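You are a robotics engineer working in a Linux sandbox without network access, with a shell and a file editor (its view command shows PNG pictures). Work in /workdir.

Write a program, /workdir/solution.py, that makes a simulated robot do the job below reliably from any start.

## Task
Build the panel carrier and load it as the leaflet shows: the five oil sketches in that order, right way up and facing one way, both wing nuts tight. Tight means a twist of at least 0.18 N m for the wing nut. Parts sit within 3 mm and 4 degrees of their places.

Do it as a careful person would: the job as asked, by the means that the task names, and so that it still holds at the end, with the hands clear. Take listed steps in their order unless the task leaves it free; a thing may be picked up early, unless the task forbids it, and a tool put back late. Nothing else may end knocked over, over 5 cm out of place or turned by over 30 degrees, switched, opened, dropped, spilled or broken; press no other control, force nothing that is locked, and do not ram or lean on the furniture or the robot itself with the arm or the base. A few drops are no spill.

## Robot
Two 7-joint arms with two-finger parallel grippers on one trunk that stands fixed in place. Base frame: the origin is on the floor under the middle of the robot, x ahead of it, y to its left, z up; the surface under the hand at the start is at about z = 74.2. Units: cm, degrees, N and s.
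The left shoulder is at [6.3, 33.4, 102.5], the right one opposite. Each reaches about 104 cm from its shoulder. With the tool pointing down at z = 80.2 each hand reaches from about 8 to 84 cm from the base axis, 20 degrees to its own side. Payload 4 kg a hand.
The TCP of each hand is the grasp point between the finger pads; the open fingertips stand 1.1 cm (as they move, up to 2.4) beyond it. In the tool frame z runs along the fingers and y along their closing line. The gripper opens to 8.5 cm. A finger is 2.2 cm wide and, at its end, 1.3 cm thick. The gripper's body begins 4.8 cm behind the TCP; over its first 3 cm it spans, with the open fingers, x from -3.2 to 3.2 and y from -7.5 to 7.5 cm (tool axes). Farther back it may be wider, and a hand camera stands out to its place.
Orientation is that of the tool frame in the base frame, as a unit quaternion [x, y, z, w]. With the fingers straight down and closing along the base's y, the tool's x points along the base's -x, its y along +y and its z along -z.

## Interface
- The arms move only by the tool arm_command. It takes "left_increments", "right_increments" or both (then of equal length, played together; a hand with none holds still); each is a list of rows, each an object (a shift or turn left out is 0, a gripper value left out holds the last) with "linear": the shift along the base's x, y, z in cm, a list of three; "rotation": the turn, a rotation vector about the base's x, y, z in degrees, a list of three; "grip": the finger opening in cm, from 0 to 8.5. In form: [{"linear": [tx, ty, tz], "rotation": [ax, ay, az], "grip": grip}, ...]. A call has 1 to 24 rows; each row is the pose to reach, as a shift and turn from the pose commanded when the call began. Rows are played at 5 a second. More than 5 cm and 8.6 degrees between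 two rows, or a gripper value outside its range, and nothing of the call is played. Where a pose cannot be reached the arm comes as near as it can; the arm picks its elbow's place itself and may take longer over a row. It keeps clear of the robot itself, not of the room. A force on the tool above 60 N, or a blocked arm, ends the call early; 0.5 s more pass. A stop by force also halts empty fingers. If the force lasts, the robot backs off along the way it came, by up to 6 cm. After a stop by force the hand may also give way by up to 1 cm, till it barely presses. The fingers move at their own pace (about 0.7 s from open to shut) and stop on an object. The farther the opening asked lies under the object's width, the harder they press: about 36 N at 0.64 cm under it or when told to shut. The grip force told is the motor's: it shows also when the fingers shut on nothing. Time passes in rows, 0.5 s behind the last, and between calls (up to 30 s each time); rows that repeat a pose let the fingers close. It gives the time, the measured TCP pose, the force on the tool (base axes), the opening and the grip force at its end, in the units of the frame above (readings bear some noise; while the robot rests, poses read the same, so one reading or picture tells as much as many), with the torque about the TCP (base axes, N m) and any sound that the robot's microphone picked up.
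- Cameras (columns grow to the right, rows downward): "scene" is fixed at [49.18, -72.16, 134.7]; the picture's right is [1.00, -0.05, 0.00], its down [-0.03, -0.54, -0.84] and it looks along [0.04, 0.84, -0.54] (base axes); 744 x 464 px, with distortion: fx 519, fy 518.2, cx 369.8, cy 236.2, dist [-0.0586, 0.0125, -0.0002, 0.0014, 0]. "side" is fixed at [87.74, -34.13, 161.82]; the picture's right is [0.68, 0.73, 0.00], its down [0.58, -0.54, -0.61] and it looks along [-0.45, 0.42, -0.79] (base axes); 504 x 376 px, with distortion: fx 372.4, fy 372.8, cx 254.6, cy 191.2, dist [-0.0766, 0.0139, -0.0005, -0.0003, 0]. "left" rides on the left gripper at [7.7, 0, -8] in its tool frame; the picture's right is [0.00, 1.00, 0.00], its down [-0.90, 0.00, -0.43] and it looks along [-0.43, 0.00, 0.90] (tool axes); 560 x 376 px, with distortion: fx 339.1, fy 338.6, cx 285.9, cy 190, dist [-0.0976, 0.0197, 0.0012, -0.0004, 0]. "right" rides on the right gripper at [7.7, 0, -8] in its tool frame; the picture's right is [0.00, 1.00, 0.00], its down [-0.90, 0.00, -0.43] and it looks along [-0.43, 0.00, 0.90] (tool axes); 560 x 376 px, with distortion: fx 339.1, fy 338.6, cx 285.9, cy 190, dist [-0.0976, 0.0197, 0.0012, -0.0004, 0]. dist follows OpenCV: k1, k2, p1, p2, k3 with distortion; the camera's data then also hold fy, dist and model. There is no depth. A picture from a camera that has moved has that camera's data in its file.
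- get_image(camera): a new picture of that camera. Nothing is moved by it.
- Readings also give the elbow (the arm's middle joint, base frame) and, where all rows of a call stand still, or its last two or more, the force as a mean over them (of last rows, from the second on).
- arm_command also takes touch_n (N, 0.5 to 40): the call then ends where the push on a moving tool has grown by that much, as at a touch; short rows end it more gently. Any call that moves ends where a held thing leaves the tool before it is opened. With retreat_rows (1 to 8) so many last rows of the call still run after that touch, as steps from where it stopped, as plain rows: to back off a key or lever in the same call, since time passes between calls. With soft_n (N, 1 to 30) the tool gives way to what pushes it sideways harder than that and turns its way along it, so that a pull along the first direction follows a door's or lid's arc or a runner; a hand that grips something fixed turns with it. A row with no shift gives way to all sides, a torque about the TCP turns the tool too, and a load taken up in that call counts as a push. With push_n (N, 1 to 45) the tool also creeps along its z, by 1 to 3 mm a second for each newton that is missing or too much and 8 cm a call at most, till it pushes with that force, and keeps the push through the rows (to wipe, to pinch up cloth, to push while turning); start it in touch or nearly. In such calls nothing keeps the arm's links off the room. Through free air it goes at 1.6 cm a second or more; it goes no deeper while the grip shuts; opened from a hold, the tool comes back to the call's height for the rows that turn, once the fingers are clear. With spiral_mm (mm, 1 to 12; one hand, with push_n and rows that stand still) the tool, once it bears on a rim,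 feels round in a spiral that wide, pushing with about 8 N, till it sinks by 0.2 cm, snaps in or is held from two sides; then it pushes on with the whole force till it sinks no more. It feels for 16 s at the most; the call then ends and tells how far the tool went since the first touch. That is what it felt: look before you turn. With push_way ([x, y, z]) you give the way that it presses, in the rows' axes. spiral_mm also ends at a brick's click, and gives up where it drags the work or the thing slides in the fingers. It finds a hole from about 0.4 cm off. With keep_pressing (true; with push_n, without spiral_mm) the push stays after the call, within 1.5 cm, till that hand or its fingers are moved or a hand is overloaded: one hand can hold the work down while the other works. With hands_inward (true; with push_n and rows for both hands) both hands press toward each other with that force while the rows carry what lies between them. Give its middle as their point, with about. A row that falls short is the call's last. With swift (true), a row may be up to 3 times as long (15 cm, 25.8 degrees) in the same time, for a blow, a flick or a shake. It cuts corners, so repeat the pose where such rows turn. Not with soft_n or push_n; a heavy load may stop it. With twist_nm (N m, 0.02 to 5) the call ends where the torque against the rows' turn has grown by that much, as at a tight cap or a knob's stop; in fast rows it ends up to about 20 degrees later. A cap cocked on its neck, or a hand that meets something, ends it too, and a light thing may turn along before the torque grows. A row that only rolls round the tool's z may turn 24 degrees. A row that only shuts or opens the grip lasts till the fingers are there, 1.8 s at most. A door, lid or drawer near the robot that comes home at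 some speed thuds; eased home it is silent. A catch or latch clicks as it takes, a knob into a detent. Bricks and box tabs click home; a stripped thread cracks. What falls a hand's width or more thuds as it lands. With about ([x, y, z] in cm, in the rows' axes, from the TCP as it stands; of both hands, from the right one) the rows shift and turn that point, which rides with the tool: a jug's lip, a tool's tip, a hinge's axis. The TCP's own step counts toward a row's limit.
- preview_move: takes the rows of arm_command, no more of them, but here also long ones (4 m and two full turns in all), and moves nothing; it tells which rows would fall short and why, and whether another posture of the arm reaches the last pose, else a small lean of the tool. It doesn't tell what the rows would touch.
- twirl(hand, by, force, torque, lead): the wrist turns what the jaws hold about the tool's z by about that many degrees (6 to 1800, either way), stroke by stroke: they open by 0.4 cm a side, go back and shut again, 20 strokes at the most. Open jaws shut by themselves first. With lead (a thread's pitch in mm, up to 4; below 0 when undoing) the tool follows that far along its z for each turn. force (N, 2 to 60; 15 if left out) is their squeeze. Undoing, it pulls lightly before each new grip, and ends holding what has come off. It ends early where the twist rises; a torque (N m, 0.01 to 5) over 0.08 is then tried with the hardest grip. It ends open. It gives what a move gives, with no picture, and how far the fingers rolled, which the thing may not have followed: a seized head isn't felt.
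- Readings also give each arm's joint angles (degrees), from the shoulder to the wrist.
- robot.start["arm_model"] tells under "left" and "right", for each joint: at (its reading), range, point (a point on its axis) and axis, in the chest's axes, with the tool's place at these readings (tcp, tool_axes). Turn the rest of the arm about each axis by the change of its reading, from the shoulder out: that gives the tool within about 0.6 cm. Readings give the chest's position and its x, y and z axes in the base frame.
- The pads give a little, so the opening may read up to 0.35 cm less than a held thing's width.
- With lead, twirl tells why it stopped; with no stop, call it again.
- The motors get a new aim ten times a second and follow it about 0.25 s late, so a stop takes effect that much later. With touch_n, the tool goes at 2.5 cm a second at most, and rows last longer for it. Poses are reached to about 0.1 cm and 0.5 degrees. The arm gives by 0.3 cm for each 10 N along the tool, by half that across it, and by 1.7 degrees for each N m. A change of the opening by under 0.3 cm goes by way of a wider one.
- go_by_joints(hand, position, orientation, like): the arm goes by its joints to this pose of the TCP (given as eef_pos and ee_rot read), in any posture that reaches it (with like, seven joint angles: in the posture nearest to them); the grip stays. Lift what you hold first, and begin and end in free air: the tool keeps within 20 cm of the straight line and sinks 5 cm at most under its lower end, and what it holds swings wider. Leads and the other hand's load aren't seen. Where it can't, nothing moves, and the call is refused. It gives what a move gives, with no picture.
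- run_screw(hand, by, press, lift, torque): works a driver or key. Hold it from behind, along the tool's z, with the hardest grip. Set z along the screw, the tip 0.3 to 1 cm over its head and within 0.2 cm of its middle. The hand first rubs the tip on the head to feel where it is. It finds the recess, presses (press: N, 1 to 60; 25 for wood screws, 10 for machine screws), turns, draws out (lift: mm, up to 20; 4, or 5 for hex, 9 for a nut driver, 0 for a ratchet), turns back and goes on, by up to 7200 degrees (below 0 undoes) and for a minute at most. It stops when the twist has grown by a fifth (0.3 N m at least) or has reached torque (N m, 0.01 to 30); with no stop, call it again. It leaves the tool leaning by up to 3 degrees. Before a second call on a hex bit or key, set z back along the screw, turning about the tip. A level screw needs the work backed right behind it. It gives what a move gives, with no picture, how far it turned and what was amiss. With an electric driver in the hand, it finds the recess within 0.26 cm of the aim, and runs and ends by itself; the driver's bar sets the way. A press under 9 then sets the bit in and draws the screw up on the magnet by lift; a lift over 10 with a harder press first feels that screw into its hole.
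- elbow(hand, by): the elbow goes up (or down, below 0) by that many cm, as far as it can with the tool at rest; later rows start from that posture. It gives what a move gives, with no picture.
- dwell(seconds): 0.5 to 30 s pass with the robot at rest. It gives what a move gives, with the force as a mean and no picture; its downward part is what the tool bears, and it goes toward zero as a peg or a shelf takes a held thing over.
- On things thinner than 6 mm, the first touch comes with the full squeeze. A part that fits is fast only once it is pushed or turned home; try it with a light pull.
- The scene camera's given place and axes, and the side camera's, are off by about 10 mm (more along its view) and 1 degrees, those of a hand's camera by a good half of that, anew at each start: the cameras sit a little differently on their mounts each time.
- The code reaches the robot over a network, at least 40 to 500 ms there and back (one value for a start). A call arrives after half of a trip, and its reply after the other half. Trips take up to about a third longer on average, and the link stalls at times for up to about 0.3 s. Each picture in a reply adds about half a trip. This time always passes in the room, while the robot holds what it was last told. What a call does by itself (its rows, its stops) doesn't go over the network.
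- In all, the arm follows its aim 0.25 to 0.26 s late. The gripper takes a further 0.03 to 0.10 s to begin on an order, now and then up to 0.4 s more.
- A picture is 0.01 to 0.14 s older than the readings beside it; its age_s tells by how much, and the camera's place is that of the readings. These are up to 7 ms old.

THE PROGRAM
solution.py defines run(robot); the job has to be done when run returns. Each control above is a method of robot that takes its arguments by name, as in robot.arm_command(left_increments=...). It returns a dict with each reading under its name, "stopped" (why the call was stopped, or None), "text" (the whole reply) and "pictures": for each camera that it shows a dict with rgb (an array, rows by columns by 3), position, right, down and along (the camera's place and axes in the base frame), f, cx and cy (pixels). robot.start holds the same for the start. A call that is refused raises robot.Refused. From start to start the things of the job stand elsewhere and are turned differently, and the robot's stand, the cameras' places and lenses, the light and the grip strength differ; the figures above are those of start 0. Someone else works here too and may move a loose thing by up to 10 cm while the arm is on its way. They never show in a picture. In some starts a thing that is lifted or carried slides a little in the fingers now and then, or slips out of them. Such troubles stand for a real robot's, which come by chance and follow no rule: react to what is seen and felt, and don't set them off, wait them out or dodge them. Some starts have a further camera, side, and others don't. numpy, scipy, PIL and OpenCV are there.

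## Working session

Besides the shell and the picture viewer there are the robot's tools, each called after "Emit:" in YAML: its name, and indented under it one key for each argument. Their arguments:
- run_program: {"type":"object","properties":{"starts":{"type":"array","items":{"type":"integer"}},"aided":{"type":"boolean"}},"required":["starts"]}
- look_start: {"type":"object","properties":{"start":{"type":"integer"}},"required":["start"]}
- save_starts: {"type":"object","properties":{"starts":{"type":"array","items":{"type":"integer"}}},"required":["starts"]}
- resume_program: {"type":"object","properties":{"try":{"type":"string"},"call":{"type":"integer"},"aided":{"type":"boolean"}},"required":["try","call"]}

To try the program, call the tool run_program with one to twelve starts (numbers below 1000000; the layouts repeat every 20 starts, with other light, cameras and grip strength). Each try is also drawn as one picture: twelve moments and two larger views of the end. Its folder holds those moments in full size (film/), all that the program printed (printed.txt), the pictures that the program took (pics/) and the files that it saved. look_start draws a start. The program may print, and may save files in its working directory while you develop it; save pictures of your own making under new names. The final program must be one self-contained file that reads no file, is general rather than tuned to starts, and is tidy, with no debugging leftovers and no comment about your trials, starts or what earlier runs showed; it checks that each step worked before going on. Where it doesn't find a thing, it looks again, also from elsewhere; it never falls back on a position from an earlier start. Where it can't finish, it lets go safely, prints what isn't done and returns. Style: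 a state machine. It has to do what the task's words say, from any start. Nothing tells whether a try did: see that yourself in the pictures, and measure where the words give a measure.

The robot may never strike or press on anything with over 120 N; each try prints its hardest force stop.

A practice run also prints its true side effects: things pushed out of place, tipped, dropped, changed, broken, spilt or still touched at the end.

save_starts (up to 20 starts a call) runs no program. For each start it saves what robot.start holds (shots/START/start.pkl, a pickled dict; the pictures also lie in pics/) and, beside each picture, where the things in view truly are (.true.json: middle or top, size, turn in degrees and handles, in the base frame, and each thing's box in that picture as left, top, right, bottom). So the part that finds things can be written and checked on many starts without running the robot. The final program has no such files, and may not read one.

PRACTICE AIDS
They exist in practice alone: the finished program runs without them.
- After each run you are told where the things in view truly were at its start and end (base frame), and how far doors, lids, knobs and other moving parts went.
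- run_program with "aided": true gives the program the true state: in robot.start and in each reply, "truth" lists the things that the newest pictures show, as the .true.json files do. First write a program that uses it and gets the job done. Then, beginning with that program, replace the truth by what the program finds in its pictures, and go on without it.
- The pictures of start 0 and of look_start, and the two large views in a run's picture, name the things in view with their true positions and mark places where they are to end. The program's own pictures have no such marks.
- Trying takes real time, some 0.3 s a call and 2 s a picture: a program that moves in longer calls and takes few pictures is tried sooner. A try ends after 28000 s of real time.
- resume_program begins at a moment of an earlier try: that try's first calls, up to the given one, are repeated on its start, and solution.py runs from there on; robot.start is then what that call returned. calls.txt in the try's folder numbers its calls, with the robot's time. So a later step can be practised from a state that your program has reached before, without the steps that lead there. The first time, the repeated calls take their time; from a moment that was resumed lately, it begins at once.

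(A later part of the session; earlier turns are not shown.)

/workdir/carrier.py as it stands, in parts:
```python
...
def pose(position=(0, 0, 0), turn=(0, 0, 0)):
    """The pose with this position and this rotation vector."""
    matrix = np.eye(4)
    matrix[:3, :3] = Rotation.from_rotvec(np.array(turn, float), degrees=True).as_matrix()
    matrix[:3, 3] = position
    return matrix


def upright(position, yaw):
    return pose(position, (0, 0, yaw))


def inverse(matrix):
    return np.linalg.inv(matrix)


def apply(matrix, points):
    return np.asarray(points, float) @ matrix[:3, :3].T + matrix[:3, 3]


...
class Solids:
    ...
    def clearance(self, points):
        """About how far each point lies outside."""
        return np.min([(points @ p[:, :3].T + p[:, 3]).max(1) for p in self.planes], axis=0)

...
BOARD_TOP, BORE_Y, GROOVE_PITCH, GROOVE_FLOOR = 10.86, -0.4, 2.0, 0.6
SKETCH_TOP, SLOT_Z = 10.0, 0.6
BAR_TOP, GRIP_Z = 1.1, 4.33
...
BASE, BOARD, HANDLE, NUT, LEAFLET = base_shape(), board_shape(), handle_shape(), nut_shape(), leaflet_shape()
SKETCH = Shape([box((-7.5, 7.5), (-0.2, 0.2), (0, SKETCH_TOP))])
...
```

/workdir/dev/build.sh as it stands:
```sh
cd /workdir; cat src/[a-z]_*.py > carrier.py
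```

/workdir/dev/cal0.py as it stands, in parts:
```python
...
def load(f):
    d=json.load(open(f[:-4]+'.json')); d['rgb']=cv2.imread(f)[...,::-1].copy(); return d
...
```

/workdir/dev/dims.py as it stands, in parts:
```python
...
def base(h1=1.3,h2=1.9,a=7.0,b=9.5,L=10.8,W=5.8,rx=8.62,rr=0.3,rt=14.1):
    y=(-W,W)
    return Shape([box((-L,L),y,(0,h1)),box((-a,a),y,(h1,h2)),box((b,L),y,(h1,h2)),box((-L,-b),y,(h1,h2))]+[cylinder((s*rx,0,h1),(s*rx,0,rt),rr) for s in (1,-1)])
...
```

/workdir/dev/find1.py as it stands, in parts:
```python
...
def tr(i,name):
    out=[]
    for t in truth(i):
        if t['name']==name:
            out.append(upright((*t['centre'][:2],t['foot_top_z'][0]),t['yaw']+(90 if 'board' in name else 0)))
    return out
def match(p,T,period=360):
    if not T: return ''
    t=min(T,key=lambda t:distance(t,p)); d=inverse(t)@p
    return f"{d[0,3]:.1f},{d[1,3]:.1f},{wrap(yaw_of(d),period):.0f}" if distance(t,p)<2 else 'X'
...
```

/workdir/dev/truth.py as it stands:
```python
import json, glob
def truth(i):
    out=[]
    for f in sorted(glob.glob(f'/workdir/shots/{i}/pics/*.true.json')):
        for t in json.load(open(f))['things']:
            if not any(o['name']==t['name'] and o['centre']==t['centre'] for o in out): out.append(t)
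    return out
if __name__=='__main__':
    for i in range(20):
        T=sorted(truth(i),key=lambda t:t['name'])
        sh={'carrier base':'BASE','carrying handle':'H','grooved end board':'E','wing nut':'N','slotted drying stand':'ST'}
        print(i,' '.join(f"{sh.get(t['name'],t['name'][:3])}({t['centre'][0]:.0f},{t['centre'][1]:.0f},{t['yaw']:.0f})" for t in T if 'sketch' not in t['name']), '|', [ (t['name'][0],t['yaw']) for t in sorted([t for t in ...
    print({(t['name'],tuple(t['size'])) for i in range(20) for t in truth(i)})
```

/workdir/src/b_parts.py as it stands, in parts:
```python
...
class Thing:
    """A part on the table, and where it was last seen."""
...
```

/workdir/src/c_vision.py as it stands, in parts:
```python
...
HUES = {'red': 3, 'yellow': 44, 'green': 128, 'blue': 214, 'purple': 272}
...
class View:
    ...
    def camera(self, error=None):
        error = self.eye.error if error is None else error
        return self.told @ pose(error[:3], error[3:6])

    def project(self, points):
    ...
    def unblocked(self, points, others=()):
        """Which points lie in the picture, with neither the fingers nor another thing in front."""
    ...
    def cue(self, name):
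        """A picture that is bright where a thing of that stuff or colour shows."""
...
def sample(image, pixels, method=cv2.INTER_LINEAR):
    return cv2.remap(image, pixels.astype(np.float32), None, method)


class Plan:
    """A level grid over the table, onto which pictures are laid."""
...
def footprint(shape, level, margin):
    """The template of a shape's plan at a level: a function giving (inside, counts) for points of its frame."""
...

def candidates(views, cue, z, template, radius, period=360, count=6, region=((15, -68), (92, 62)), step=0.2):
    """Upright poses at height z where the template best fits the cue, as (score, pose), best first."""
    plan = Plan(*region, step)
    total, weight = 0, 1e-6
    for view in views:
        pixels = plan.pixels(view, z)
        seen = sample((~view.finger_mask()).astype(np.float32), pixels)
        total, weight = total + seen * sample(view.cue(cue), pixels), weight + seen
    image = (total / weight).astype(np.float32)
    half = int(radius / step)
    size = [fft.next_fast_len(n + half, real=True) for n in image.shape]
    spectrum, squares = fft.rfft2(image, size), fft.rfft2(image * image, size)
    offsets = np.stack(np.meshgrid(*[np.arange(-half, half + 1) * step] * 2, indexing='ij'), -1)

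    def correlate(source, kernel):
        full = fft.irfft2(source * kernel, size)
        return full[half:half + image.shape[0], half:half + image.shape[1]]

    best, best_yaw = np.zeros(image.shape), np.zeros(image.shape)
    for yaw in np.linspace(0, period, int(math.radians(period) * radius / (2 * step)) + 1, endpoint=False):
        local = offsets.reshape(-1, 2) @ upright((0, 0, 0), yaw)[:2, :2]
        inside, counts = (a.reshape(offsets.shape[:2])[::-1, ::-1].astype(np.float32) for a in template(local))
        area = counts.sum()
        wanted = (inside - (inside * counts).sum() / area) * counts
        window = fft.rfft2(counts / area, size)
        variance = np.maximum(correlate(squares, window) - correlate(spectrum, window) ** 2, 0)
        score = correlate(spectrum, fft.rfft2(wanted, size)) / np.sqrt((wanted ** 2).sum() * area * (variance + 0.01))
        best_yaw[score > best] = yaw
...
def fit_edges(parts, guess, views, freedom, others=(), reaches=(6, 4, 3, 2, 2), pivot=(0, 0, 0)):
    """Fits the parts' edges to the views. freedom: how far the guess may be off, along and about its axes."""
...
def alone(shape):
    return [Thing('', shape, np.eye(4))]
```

Emit:
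run_program:
  starts: [1]

```text
start 1: the program ran to its end; ended at 89 s after 69 calls; force stops 0; side effects: none; picture: runs/007_start1/film.png
truly, at the start (base frame, cm): carrier base middle [45.4, -1.4, 81.3], turned -64.0 degrees; grooved end board middle [36.0, 27.0, 79.6], turned 64.0 degrees; grooved end board middle [36.7, 36.2, 79.6], turned -109.0 degrees; purple oil sketch middle [44.6, -23.6, 79.8], turned -99.0 degrees; blue oil sketch middle [55.7, -25.4, 79.8], turned -99.0 degrees; green oil sketch middle [39.1, -22.8, 79.8], turned -99.0 degrees; yellow oil sketch middle [61.2, -26.2, 79.8], turned -99.0 degrees; red oil sketch middle [50.2, -24.5, 79.8], turned -99.0 degrees; carrying handle middle [52.5, 31.5, 76.7], turned -90.0 degrees; wing nut middle [62.2, 14.0, 75.3], turned -51.0 degrees; wing nut middle [61.5, -13.1, 75.3], turned -37.0 degrees; slotted drying stand middle [50.2, -24.5, 75.4], turned -99.0 degrees; leaflet middle [81.7, 0.9, 87.5], turned -79.0 degrees
truly, at the end (base frame, cm): carrier base middle [45.4, -1.4, 81.3], turned -64.0 degrees; grooved end board middle [36.0, 27.0, 79.6], turned 64.0 degrees; grooved end board middle [36.7, 36.2, 79.6], turned -109.0 degrees; purple oil sketch middle [44.6, -23.6, 79.8], turned -99.0 degrees; blue oil sketch middle [55.7, -25.4, 79.8], turned -99.0 degrees; green oil sketch middle [39.1, -22.8, 79.8], turned -99.0 degrees; yellow oil sketch middle [61.2, -26.2, 79.8], turned -99.0 degrees; red oil sketch middle [50.2, -24.5, 79.8], turned -99.0 degrees; carrying handle middle [52.5, 31.5, 76.7], turned -90.0 degrees; wing nut middle [62.2, 14.0, 75.3], turned -51.0 degrees; wing nut middle [61.5, -13.1, 75.3], turned -37.0 degrees; leaflet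 middle [81.7, 0.9, 87.5], turned -79.0 degrees; slotted drying stand middle [50.2, -24.5, 75.4], turned -99.0 degrees
```

```bash
cd /workdir; d=$(ls -d runs/* | tail -1); cat $d/log.txt; head -12 $d/calls.txt | cut -c1-200
```

```text
pose (45, -12, 98)
0 read [-0.02   0.01   0.    -0.    -0.     0.093] cam [-0.039  0.058  0.041 -0.105 -0.1    0.129] read2 [-0.02   0.01   0.02  -0.    -0.     0.093]
1 read [-0.08  -0.07   0.02  -0.    -0.     0.093] cam [-0.067 -0.043  0.02  -0.121 -0.105  0.117] read2 [-0.08  -0.06   0.04  -0.    -0.     0.093]
2 read [ 0.03   0.05  -0.06  -0.    -0.     0.093] cam [ 0.014  0.139 -0.051 -0.112 -0.112  0.11 ] read2 [ 0.03   0.05  -0.04  -0.    -0.     0.093]
3 read [ 0.1    0.     0.03   0.34   0.383 -0.38 ] cam [ 0.102  0.041  0.057  0.203  0.287 -0.386] read2 [ 0.1    0.     0.05   0.34   0.383 -0.38 ]
4 read [-0.03  -0.11  -0.08  -0.    -0.     0.093] cam [-0.009 -0.062 -0.108 -0.11  -0.095  0.125] read2 [-0.02  -0.11  -0.06  -0.    -0.     0.093]
5 read [-0.05  -0.12   0.06  -0.    -0.     0.093] cam [-0.047 -0.066  0.088 -0.125 -0.118  0.137] read2 [-0.05  -0.12   0.07  -0.    -0.     0.093]
6 read [ 0.01  -0.03   0.01  -0.    -0.     0.093] cam [ 0.002  0.014  0.029 -0.116 -0.112  0.147] read2 [ 0.01  -0.04   0.03  -0.    -0.     0.093]
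down [ 0.004  0.024 -0.287  0.174  0.265 -0.365]
down [ 0.029  0.047 -0.642  0.19   0.301 -0.371]
down [ 0.023  0.057 -0.925  0.191  0.275 -0.372]
down [ 0.041  0.055 -1.265  0.192  0.279 -0.353]
down [ 0.041  0.067 -1.553  0.194  0.29  -0.367]
down [ 0.029  0.038 -1.882  0.204  0.296 -0.359]
pose (52, 8, 99)
0 read [ 0.09  -0.06  -0.07   0.948  0.244  0.05 ] cam [ 0.025 -0.023 -0.075  0.848  0.24   0.008] read2 [ 0.07  -0.07  -0.08   0.948  0.244  0.05 ]
1 read [ 0.06  -0.07  -0.05   0.882  0.338  0.05 ] cam [ 0.02  -0.029 -0.028  0.798  0.262 -0.01 ] read2 [ 0.05  -0.08  -0.05   0.882  0.338  0.05 ]
2 read [ 0.11  -0.1    0.03   0.319 -0.056 -0.204] cam [ 0.106 -0.026  0.039  0.204 -0.117 -0.149] read2 [ 0.11  -0.09   0.03   0.319 -0.056 -0.204]
3 read [ 0.06  -0.07  -0.03   0.347  0.103 -0.204] cam [ 0.054 -0.027 -0.021  0.242 -0.019 -0.217] read2 [ 0.06  -0.08  -0.03   0.347  0.103 -0.204]
4 read [-0.03  -0.07   0.04   0.216  0.291  0.05 ] cam [-0.022 -0.034  0.048  0.128  0.31   0.023] read2 [-0.03  -0.07   0.04   0.216  0.291  0.05 ]
5 read [ 0.12   0.01   0.01   0.319 -0.056  0.209] cam [ 0.147  0.054  0.017  0.118 -0.176  0.033] read2 [ 0.16   0.     0.02   0.16  -0.028  0.05 ]
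6 read [-0.1   -0.09  -0.01   0.15   0.385 -0.11 ] cam [-0.098 -0.017 -0.015  0.005  0.344 -0.068] read2 [-0.1   -0.1   -0.01   0.15   0.385 -0.11 ]
down [-0.024  0.059 -0.249  0.036  0.12   0.111]
down [-0.053  0.033 -0.621 -0.329 -0.282  0.   ]
down [-0.066  0.092 -1.027 -0.515 -0.494  0.132]
down [-0.143  0.099 -1.226 -0.613 -0.53   0.123]
down [-0.091  0.179 -1.361 -0.36  -0.583  0.232]
down [-0.148  0.159 -1.563 -0.165 -0.535  0.15 ]
1 3.4 s arm_command
2 7.5 s arm_command
3 9.5 s arm_command
4 9.9 s get_image
5 11.5 s dwell
6 13.5 s arm_command
7 13.9 s get_image
8 15.5 s dwell
9 17.5 s arm_command
10 17.9 s get_image
11 19.4 s dwell
12 21.5 s arm_command
```

```bash
cd /workdir; python - <<'E'
s=open('src/c_vision.py').read()
a=s.index("def candidates("); b=s.index("    plan = Plan(*region, step)")
s=s[:a]+'''def candidates(views, cue, z, template, radius, yaws, region, count=4):
    """Upright poses at height z where the template best fits the cue, as (score, pose), best first."""
    step = 0.2 if radius < 14 else 0.4
'''+s[b:]
s=s.replace("for yaw in np.linspace(0, period, int(math.radians(period) * radius / (2 * step)) + 1, endpoint=False):",
"for yaw in np.arange(*yaws, math.degrees(2 * step / radius)):")
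open('src/c_vision.py','w').write(s)
E
cat > src/e_scene.py <<'E'


# ---------------------------------------------------------------- what stands where

TABLE = ((15, -68), (92, 62))
ON_TABLE = (0.5, 0.5, 0.1, 0.1, 0.1, 5)
IN_STAND = (0.5, 0.5, 0.1, 0.5, 0.1, 5)


class Look:
    """How a kind of thing is searched for: by a template of some cue at a level over its foot."""

    def __init__(self, cue, level, template, radius, yaws, least_score, foot=0.0, freedom=ON_TABLE):
        self.cue, self.level, self.template, self.radius, self.yaws = cue, level, template, radius, yaws
        self.least_score, self.foot, self.freedom = least_score, foot, freedom


LOOKS = {
    'base': Look('wood', 1.5, footprint(BASE, 1.0, 1.5), 14.5, (0, 180), 0.55),
    'board': Look('wood', BOARD_TOP, footprint(BOARD, 10.8, 1.0), 7.2, (0, 360), 0.55),
    'handle': Look('wood', BAR_TOP, footprint(HANDLE, 1.0, 1.0), 12.0, (0, 180), 0.5),
    'nut': Look('yellow', 1.3, footprint(NUT, 0.97, 1.2), 3.8, (0, 180), 0.45),
    'leaflet': Look('paper', 0.0, lower_edge, 24.5, (-135, -45), 0.6, freedom=(1, 1, 0.1, 0.1, 0.1, 3)),
    **{colour: Look(colour, SKETCH_TOP, top_edge, 10.0, (0, 360), 0.5, SLOT_Z, IN_STAND) for colour in HUES},
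}


def best_views(views, shape, place, count=6):
    points = apply(place, shape.points[::7])
    merit = [view.unblocked(points).mean() / np.linalg.norm(view.camera()[:3, 3] - place[:3, 3]) ** 0.5
             for view in views]
    return [views[k] for k in np.argsort(merit)[::-1][:count] if merit[k] > 0.02]


def gap_between(shape, place, other):
    """About how far a shape at a place is from another thing."""
    relative = inverse(other.pose) @ place
    reach = np.linalg.norm(shape.corners, axis=1).max() + np.linalg.norm(other.shape.corners, axis=1).max()
    if np.linalg.norm(relative[:3, 3]) > reach + 5:
        return 5.0
    return min(other.shape.clearance(apply(relative, shape.points)).min(),
               shape.clearance(apply(inverse(relative), other.shape.points)).min())


class Scene:
    """The things of the job. The carrier is the base with all that has been fitted to it."""

    def __init__(self, table_z):
        self.table_z = table_z
        self.base, self.handle, self.leaflet = Thing('base', BASE), Thing('handle', HANDLE), Thing('leaflet', LEAFLET)
        self.boards = [Thing('board', BOARD) for _ in range(2)]
        self.nuts = [Thing('nut', NUT) for _ in range(2)]
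        self.sketches = {colour: Thing(colour, SKETCH) for colour in HUES}
        self.things = [self.base, *self.boards, self.handle, self.leaflet, *self.sketches.values(), *self.nuts]
        self.carrier = [self.base]

    def others(self, *left_out):
        return [thing for thing in self.things if thing.pose is not None and thing not in left_out]

    def carrier_parts(self):
        return [Thing(part.name, part.shape, inverse(self.base.pose) @ part.pose) for part in self.carrier]

    def move_carrier(self, place):
        change = place @ inverse(self.base.pose)
        for part in self.carrier:
            part.pose = change @ part.pose

    def room(self, shape, place, *left_out):
        return min(gap_between(shape, place, thing) for thing in self.others(*left_out))

    def paint_on(self, sketch, place, views, side):
        """How much of one face (side -1 or 1) of a sketch at that place shows its colour."""
        face = apply(place, [(x, 0.25 * side, z) for x in range(-6, 7) for z in range(4, 10)])
        blockers = [Thing('', SKETCH, place)] + self.others(sketch)
        seen = [sample(view.cue(sketch.name), view.project(face)[None])[0][view.unblocked(face, blockers)]
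                for view in views if side * apply(inverse(place), view.camera()[:3, 3])[1] > 3]
        seen = np.concatenate(seen + [np.zeros(0)])
        return float(seen.mean()) if len(seen) > 20 else 0.25

    def search(self, thing, views, region=TABLE):
        """Looks for a loose thing anywhere in a region. Returns the best fit, or None."""
        look, others = LOOKS[thing.name], self.others(thing)
        found = []
        z = self.table_z + look.foot
        for score, place in candidates(views, look.cue, z + look.level, look.template, look.radius, look.yaws, region):
            place[2, 3] = z
            if score < look.least_score or self.taken(thing, place):
                continue
            fit = fit_edges(alone(thing.shape), place, best_views(views, thing.shape, place), look.freedom, others)
            if fit.support > 0.35:
                found.append((score + fit.support, fit))
        if not found:
            return None
        fit = max(found, key=lambda entry: entry[0])[1]
        if thing.shape is SKETCH and self.paint_on(thing, fit.pose, views, 1) > self.paint_on(thing, fit.pose, views, -1):
            fit.pose = fit.pose @ upright((0, 0, 0), 180)
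        return fit

    def taken(self, thing, place):
        """Whether the thing at that place would lie inside another one."""
        core = apply(place, (thing.shape.solids[0] + thing.shape.solids[0].mean(0)) / 2)
        core = np.vstack([core, core.mean(0)])
        return any(other.shape.clearance(apply(inverse(other.pose), core)).min() < 0 for other in self.others(thing))
E
sh dev/build.sh; cd dev; cat > find4.py <<'E'
from find1 import *
N={'base':'carrier base','board':'grooved end board','handle':'carrying handle','nut':'wing nut','leaflet':'leaflet'}
for i in map(int,sys.argv[1:]):
    S=pickle.load(open(f'/workdir/dev/sv{i}.pkl','rb')); V=S['left']+S['right']+[S['leaf']]
    sc=Scene(74.2); t0=time.time(); out=[]
    for t in sc.things:
        f=sc.search(t,V)
        if f is None: out.append(t.name+' NONE'); continue
        t.pose=f.pose; p=f.pose@pose((0,9.3*(t.name=='leaflet'),0))
        out.append(f"{t.name[:3]} {f.support:.2f} {match(p,tr(i,N.get(t.name,t.name+' oil sketch')),180 if t.name in('base','handle','nut') else 360)}")
    print(i,round(time.time()-t0),' | '.join(out))
E
(python find4.py 0 1 2 3 4 6 8 10 > /tmp/a.txt &  python find4.py 11 12 14 15 16 17 19 > /tmp/b.txt; wait); cat /tmp/a.txt /tmp/b.txt
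```

```text
0 54 bas 0.76 0.1,-0.1,-0 | boa 0.83 -0.0,0.0,-0 | boa 0.73 0.0,-0.1,0 | han 0.78 0.1,0.0,-0 | lea 0.77  | red 0.77 0.1,0.0,0 | yel 0.37 0.0,0.0,0 | gre 0.69 0.1,-0.1,0 | blu 0.73 0.1,-0.0,0 | pur 0.76 0.1,-0.1,0 | nut 0.84 -0.0,-0.1,0 | nut 0.77 0.1,0.0,-1
1 55 bas 0.86 0.0,0.1,-0 | boa 0.82 0.0,-0.0,-0 | boa 0.75 -0.0,0.0,-0 | han 0.88 0.0,0.0,-0 | lea 0.75 -0.0,-0.3,-0 | red 0.71 0.0,0.0,0 | yel 0.74 0.0,0.1,0 | gre 0.70 -0.1,0.0,-0 | blu 0.65 -0.0,0.2,0 | pur 0.77 -0.0,0.0,0 | nut 0.78 -0.0,0.0,-0 | nut 0.70 0.0,-0.0,0
2 47 bas 0.85 -0.0,0.1,0 | boa 0.83 -0.1,0.1,-0 | boa 0.78 0.0,-0.1,0 | han 0.87 0.0,0.1,-0 | lea 0.70 0.1,-0.2,-0 | red 0.80 -0.0,-0.1,0 | yel 0.79 -0.0,0.1,0 | gre 0.54 -0.0,-0.1,0 | blu 0.76 -0.0,0.0,0 | pur 0.69 -0.1,0.0,0 | nut 0.81 -0.0,0.1,0 | nut 0.74 -0.1,0.1,-1
3 41 bas 0.86 -0.2,-0.0,0 | boa 0.91 -0.2,0.1,0 | boa 0.88 0.2,-0.0,-0 | han 0.83 0.1,-0.1,-0 | lea 0.78 0.1,-0.2,0 | red 0.66 0.2,0.0,0 | yel 0.78 0.1,0.1,0 | gre 0.50 0.2,-0.0,0 | blu 0.76 0.2,-0.0,0 | pur 0.73 0.2,-0.0,0 | nut 0.80 -0.1,0.1,0 | nut 0.80 -0.2,0.0,0
4 43 bas 0.83 -0.0,0.0,-0 | boa 0.91 -0.1,-0.1,-0 | boa 0.74 0.0,-0.0,0 | han 0.78 0.0,0.1,-0 | lea 0.73 0.0,-0.4,-0 | red 0.79 -0.0,0.1,-0 | yel 0.71 -0.0,0.0,0 | gre 0.67 0.0,0.0,-0 | blu 0.66 0.0,0.4,-0 | pur 0.74 0.0,0.0,-0 | nut 0.78 0.1,-0.0,0 | nut 0.74 0.0,0.1,-1
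6 49 bas 0.72 -0.0,-0.1,-0 | boa 0.75 -0.1,-0.0,0 | boa 0.71 0.1,0.0,0 | han 0.81 -0.1,-0.1,0 | lea 0.74 -0.1,-0.5,-0 | red 0.60 0.0,-0.2,180 | yel 0.81 -0.1,0.0,-0 | gre 0.40 -0.0,-0.6,180 | blu 0.63 -0.1,-0.2,180 | pur 0.60 0.0,-0.2,180 | nut 0.71 -0.1,-0.1,0 | nut 0.73 0.1,0.1,0
8 54 bas 0.81 0.0,0.0,-0 | boa 0.79 -0.0,0.1,0 | boa 0.77 0.0,-0.0,-0 | han 0.81 -0.1,-0.0,-0 | lea 0.75  | red 0.68 0.1,0.0,0 | yel 0.65 0.0,0.1,0 | gre 0.55 0.1,0.0,0 | blu 0.68 0.1,0.2,0 | pur 0.66 0.1,-0.0,0 | nut 0.71 -0.0,0.1,0 | nut 0.71 -0.1,-0.0,-0
10 49 bas 0.87 -0.2,0.1,-0 | boa 0.90 -0.0,-0.2,-0 | boa 0.90 -0.0,0.1,0 | han 0.80 -0.1,-0.0,-1 | lea 0.70 0.4,-0.2,-0 | red 0.74 -0.1,0.0,0 | yel 0.69 -0.1,0.0,0 | gre 0.68 -0.1,-0.0,0 | blu 0.74 -0.1,0.3,0 | pur 0.73 -0.1,-0.0,0 | nut 0.81 0.1,-0.1,-0 | nut 0.79 -0.1,0.1,-0
11 51 bas 0.82 0.1,0.2,0 | boa 0.86 0.1,0.0,1 | boa 0.85 -0.1,-0.1,-1 | han 0.85 0.1,-0.0,1 | lea 0.81  | red 0.69 -0.0,0.4,0 | yel 0.73 -0.0,0.1,0 | gre 0.58 0.1,0.1,0 | blu 0.71 0.0,0.7,0 | pur 0.70 -0.0,0.2,0 | nut 0.74 0.1,0.1,-1 | nut 0.76 0.1,0.1,0
12 49 bas 0.86 0.0,-0.0,0 | boa 0.79 -0.0,-0.0,-0 | boa 0.76 -0.0,0.1,-0 | handle NONE | lea 0.60 -0.8,-0.3,0 | red 0.76 -0.0,-0.1,179 | yel 0.82 -0.0,-0.0,-0 | gre 0.43 0.0,-0.1,180 | blu 0.77 0.0,-0.1,180 | pur 0.70 -0.0,-0.1,180 | nut 0.84 0.0,0.1,1 | nut 0.76 0.0,0.1,0
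14 45 bas 0.84 0.0,0.1,-0 | boa 0.92 -0.1,-0.1,0 | boa 0.82 0.0,0.1,-0 | handle NONE | lea 0.65 -0.1,-0.4,-0 | red 0.76 -0.0,-0.2,0 | yel 0.83 -0.1,-0.1,0 | gre 0.56 -0.0,-0.2,0 | blu 0.74 -0.1,-0.2,0 | pur 0.74 -0.0,-0.2,0 | nut 0.84 -0.1,-0.1,0 | nut 0.82 0.1,-0.1,-1
15 42 bas 0.85 0.0,-0.1,0 | boa 0.88 0.2,-0.0,0 | boa 0.82 -0.1,-0.0,-0 | han 0.79 0.0,-0.1,-0 | lea 0.76  | red 0.73 -0.0,0.6,-0 | yel 0.65 0.0,0.2,-0 | gre 0.69 -0.1,0.1,-0 | blu 0.78 -0.1,0.1,-0 | pur 0.67 -0.0,0.3,-0 | nut 0.83 -0.1,0.1,-0 | nut 0.80 -0.1,0.0,0
16 45 bas 0.84 0.1,0.1,-0 | boa 0.88 -0.1,-0.1,0 | boa 0.85 0.2,0.0,-0 | han 0.76 0.1,0.1,0 | lea 0.70 0.1,-0.2,-0 | red 0.81 0.0,0.1,-0 | yel 0.60 0.0,-0.4,-0 | gre 0.56 0.0,0.1,-0 | blu 0.70 0.1,0.2,-0 | pur 0.67 0.1,0.1,-0 | nut 0.78 0.1,0.0,-0 | nut 0.76 -0.0,0.1,-0
17 47 bas 0.83 0.1,0.0,-0 | boa 0.82 -0.1,0.1,0 | boa 0.83 0.1,-0.1,-0 | han 0.75 -0.0,-0.1,0 | lea 0.79  | red 0.69 0.1,0.1,0 | yel 0.57 0.1,0.1,0 | gre 0.52 0.1,0.2,0 | blu 0.80 0.1,-0.0,0 | pur 0.67 0.1,0.0,0 | nut 0.70 0.1,-0.1,-1 | nut 0.68 -0.1,-0.0,1
19 57 bas 0.75 0.1,0.0,-0 | boa 0.87 -0.2,-0.0,0 | boa 0.81 0.1,-0.1,0 | han 0.87 -0.1,-0.1,-0 | lea 0.74 -0.0,-0.2,0 | red 0.55 -0.0,0.1,-0 | yel 0.58 -0.0,0.2,-0 | gre 0.46 0.0,0.1,-0 | blu 0.56 -0.0,0.1,-0 | pur 0.55 -0.0,0.1,-0 | nut 0.70 0.1,-0.1,-0 | nut 0.69 0.2,0.0,-0
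```

```bash
cd /workdir; python - <<'E'
s=open('src/c_vision.py').read()
s=s.replace("step = 0.2 if radius < 14 else 0.4","step = min(0.16 + radius / 55, 0.5)")
s=s.replace("region, count=4)","region, count=8)")
open('src/c_vision.py','w').write(s)
s=open('src/e_scene.py').read()
s=s.replace('''        blockers = [Thing('', SKETCH, place)] + self.others(sketch)
''','''        blockers = self.others(sketch)
''').replace("for z in range(4, 10)])","for z in (7, 8, 9)])").replace("else 0.25","else 0.1")
s=s.replace('''                found.append((score + fit.support, fit))
''','''                found.append((score + fit.support, fit))
            if len(found) == 3:
                break
''')
open('src/e_scene.py','w').write(s)
E
sh dev/build.sh; cd dev; cat > dbg.py <<'E'
from find1 import *
for i in (12,14):
    S=pickle.load(open(f'/workdir/dev/sv{i}.pkl','rb')); V=S['left']+S['right']+[S['leaf']]
    l=LOOKS['handle']
    for s,p in candidates(V,l.cue,Z+l.level,l.template,l.radius,l.yaws,TABLE): print(i,round(s,2),p[:2,3],match(p,tr(i,'carrying handle'),180))
E
python dbg.py; export OMP_NUM_THREADS=1; (python find4.py 6 0 > /tmp/a.txt &  python find4.py 12 14  > /tmp/b.txt; wait); cat /tmp/a.txt /tmp/b.txt
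```

```text
12 0.69 [ 90.26 -28.67] X
12 0.67 [ 90.26 -24.89] X
12 0.67 [90.64 -5.98] X
12 0.66 [42.61 15.58] -0.2,-0.1,-1
12 0.65 [ 90.26 -21.86] X
12 0.64 [90.64 -2.95] X
12 0.64 [ 90.26 -18.84] X
12 0.63 [90.64 -9.  ] X
14 0.7 [51.31 17.85] -0.1,0.1,-0
14 0.69 [90.26 51.51] X
14 0.69 [90.26 41.29] X
14 0.68 [90.26 44.32] X
14 0.68 [90.26 38.27] X
14 0.68 [90.26 48.48] X
14 0.63 [90.26 34.11] X
14 0.57 [36.56 -1.82] X
6 28 bas 0.72 -0.0,-0.1,-0 | boa 0.76 -0.1,-0.0,0 | boa 0.71 0.1,0.0,0 | han 0.81 -0.1,-0.1,0 | lea 0.74 -0.1,-0.5,-0 | red 0.50 -0.3,0.5,-0 | yel 0.81 -0.1,0.0,-0 | gre 0.39 0.1,0.3,0 | blu 0.63 -0.1,-0.2,-0 | pur 0.60 0.0,-0.2,-0 | nut 0.73 0.1,0.1,0 | nut 0.70 -0.1,-0.1,0
0 24 bas 0.76 0.1,-0.1,-0 | boa 0.83 -0.0,0.0,-0 | boa 0.73 0.0,-0.1,0 | han 0.78 0.1,0.0,-0 | lea 0.77  | red 0.77 0.1,0.0,0 | yel 0.38 0.0,0.0,0 | gre 0.69 0.1,-0.1,0 | blu 0.73 0.1,-0.0,0 | pur 0.76 0.1,-0.1,0 | nut 0.84 -0.0,-0.1,0 | nut 0.77 0.1,0.0,-1
12 26 bas 0.86 0.0,-0.0,0 | boa 0.79 -0.0,-0.0,-0 | boa 0.76 -0.0,0.1,-0 | han 0.87 0.0,-0.0,0 | lea 0.67 -0.0,-0.4,0 | red 0.76 -0.0,-0.1,-1 | yel 0.82 -0.0,-0.0,-0 | gre 0.43 0.0,-0.1,-0 | blu 0.77 0.0,-0.1,-0 | pur 0.70 -0.0,-0.1,-0 | nut 0.84 0.0,0.1,1 | nut 0.75 0.0,0.1,0
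14 22 bas 0.84 0.0,0.1,-0 | boa 0.92 -0.1,-0.1,0 | boa 0.82 0.0,0.1,-0 | han 0.91 0.0,0.2,0 | lea 0.64 -0.5,-0.4,-0 | red 0.76 -0.0,-0.2,0 | yel 0.83 -0.1,-0.2,0 | gre 0.56 -0.0,-0.2,0 | blu 0.74 -0.1,-0.2,0 | pur 0.74 -0.0,-0.2,0 | nut 0.84 -0.1,-0.1,0 | nut 0.82 0.1,-0.1,-1
```

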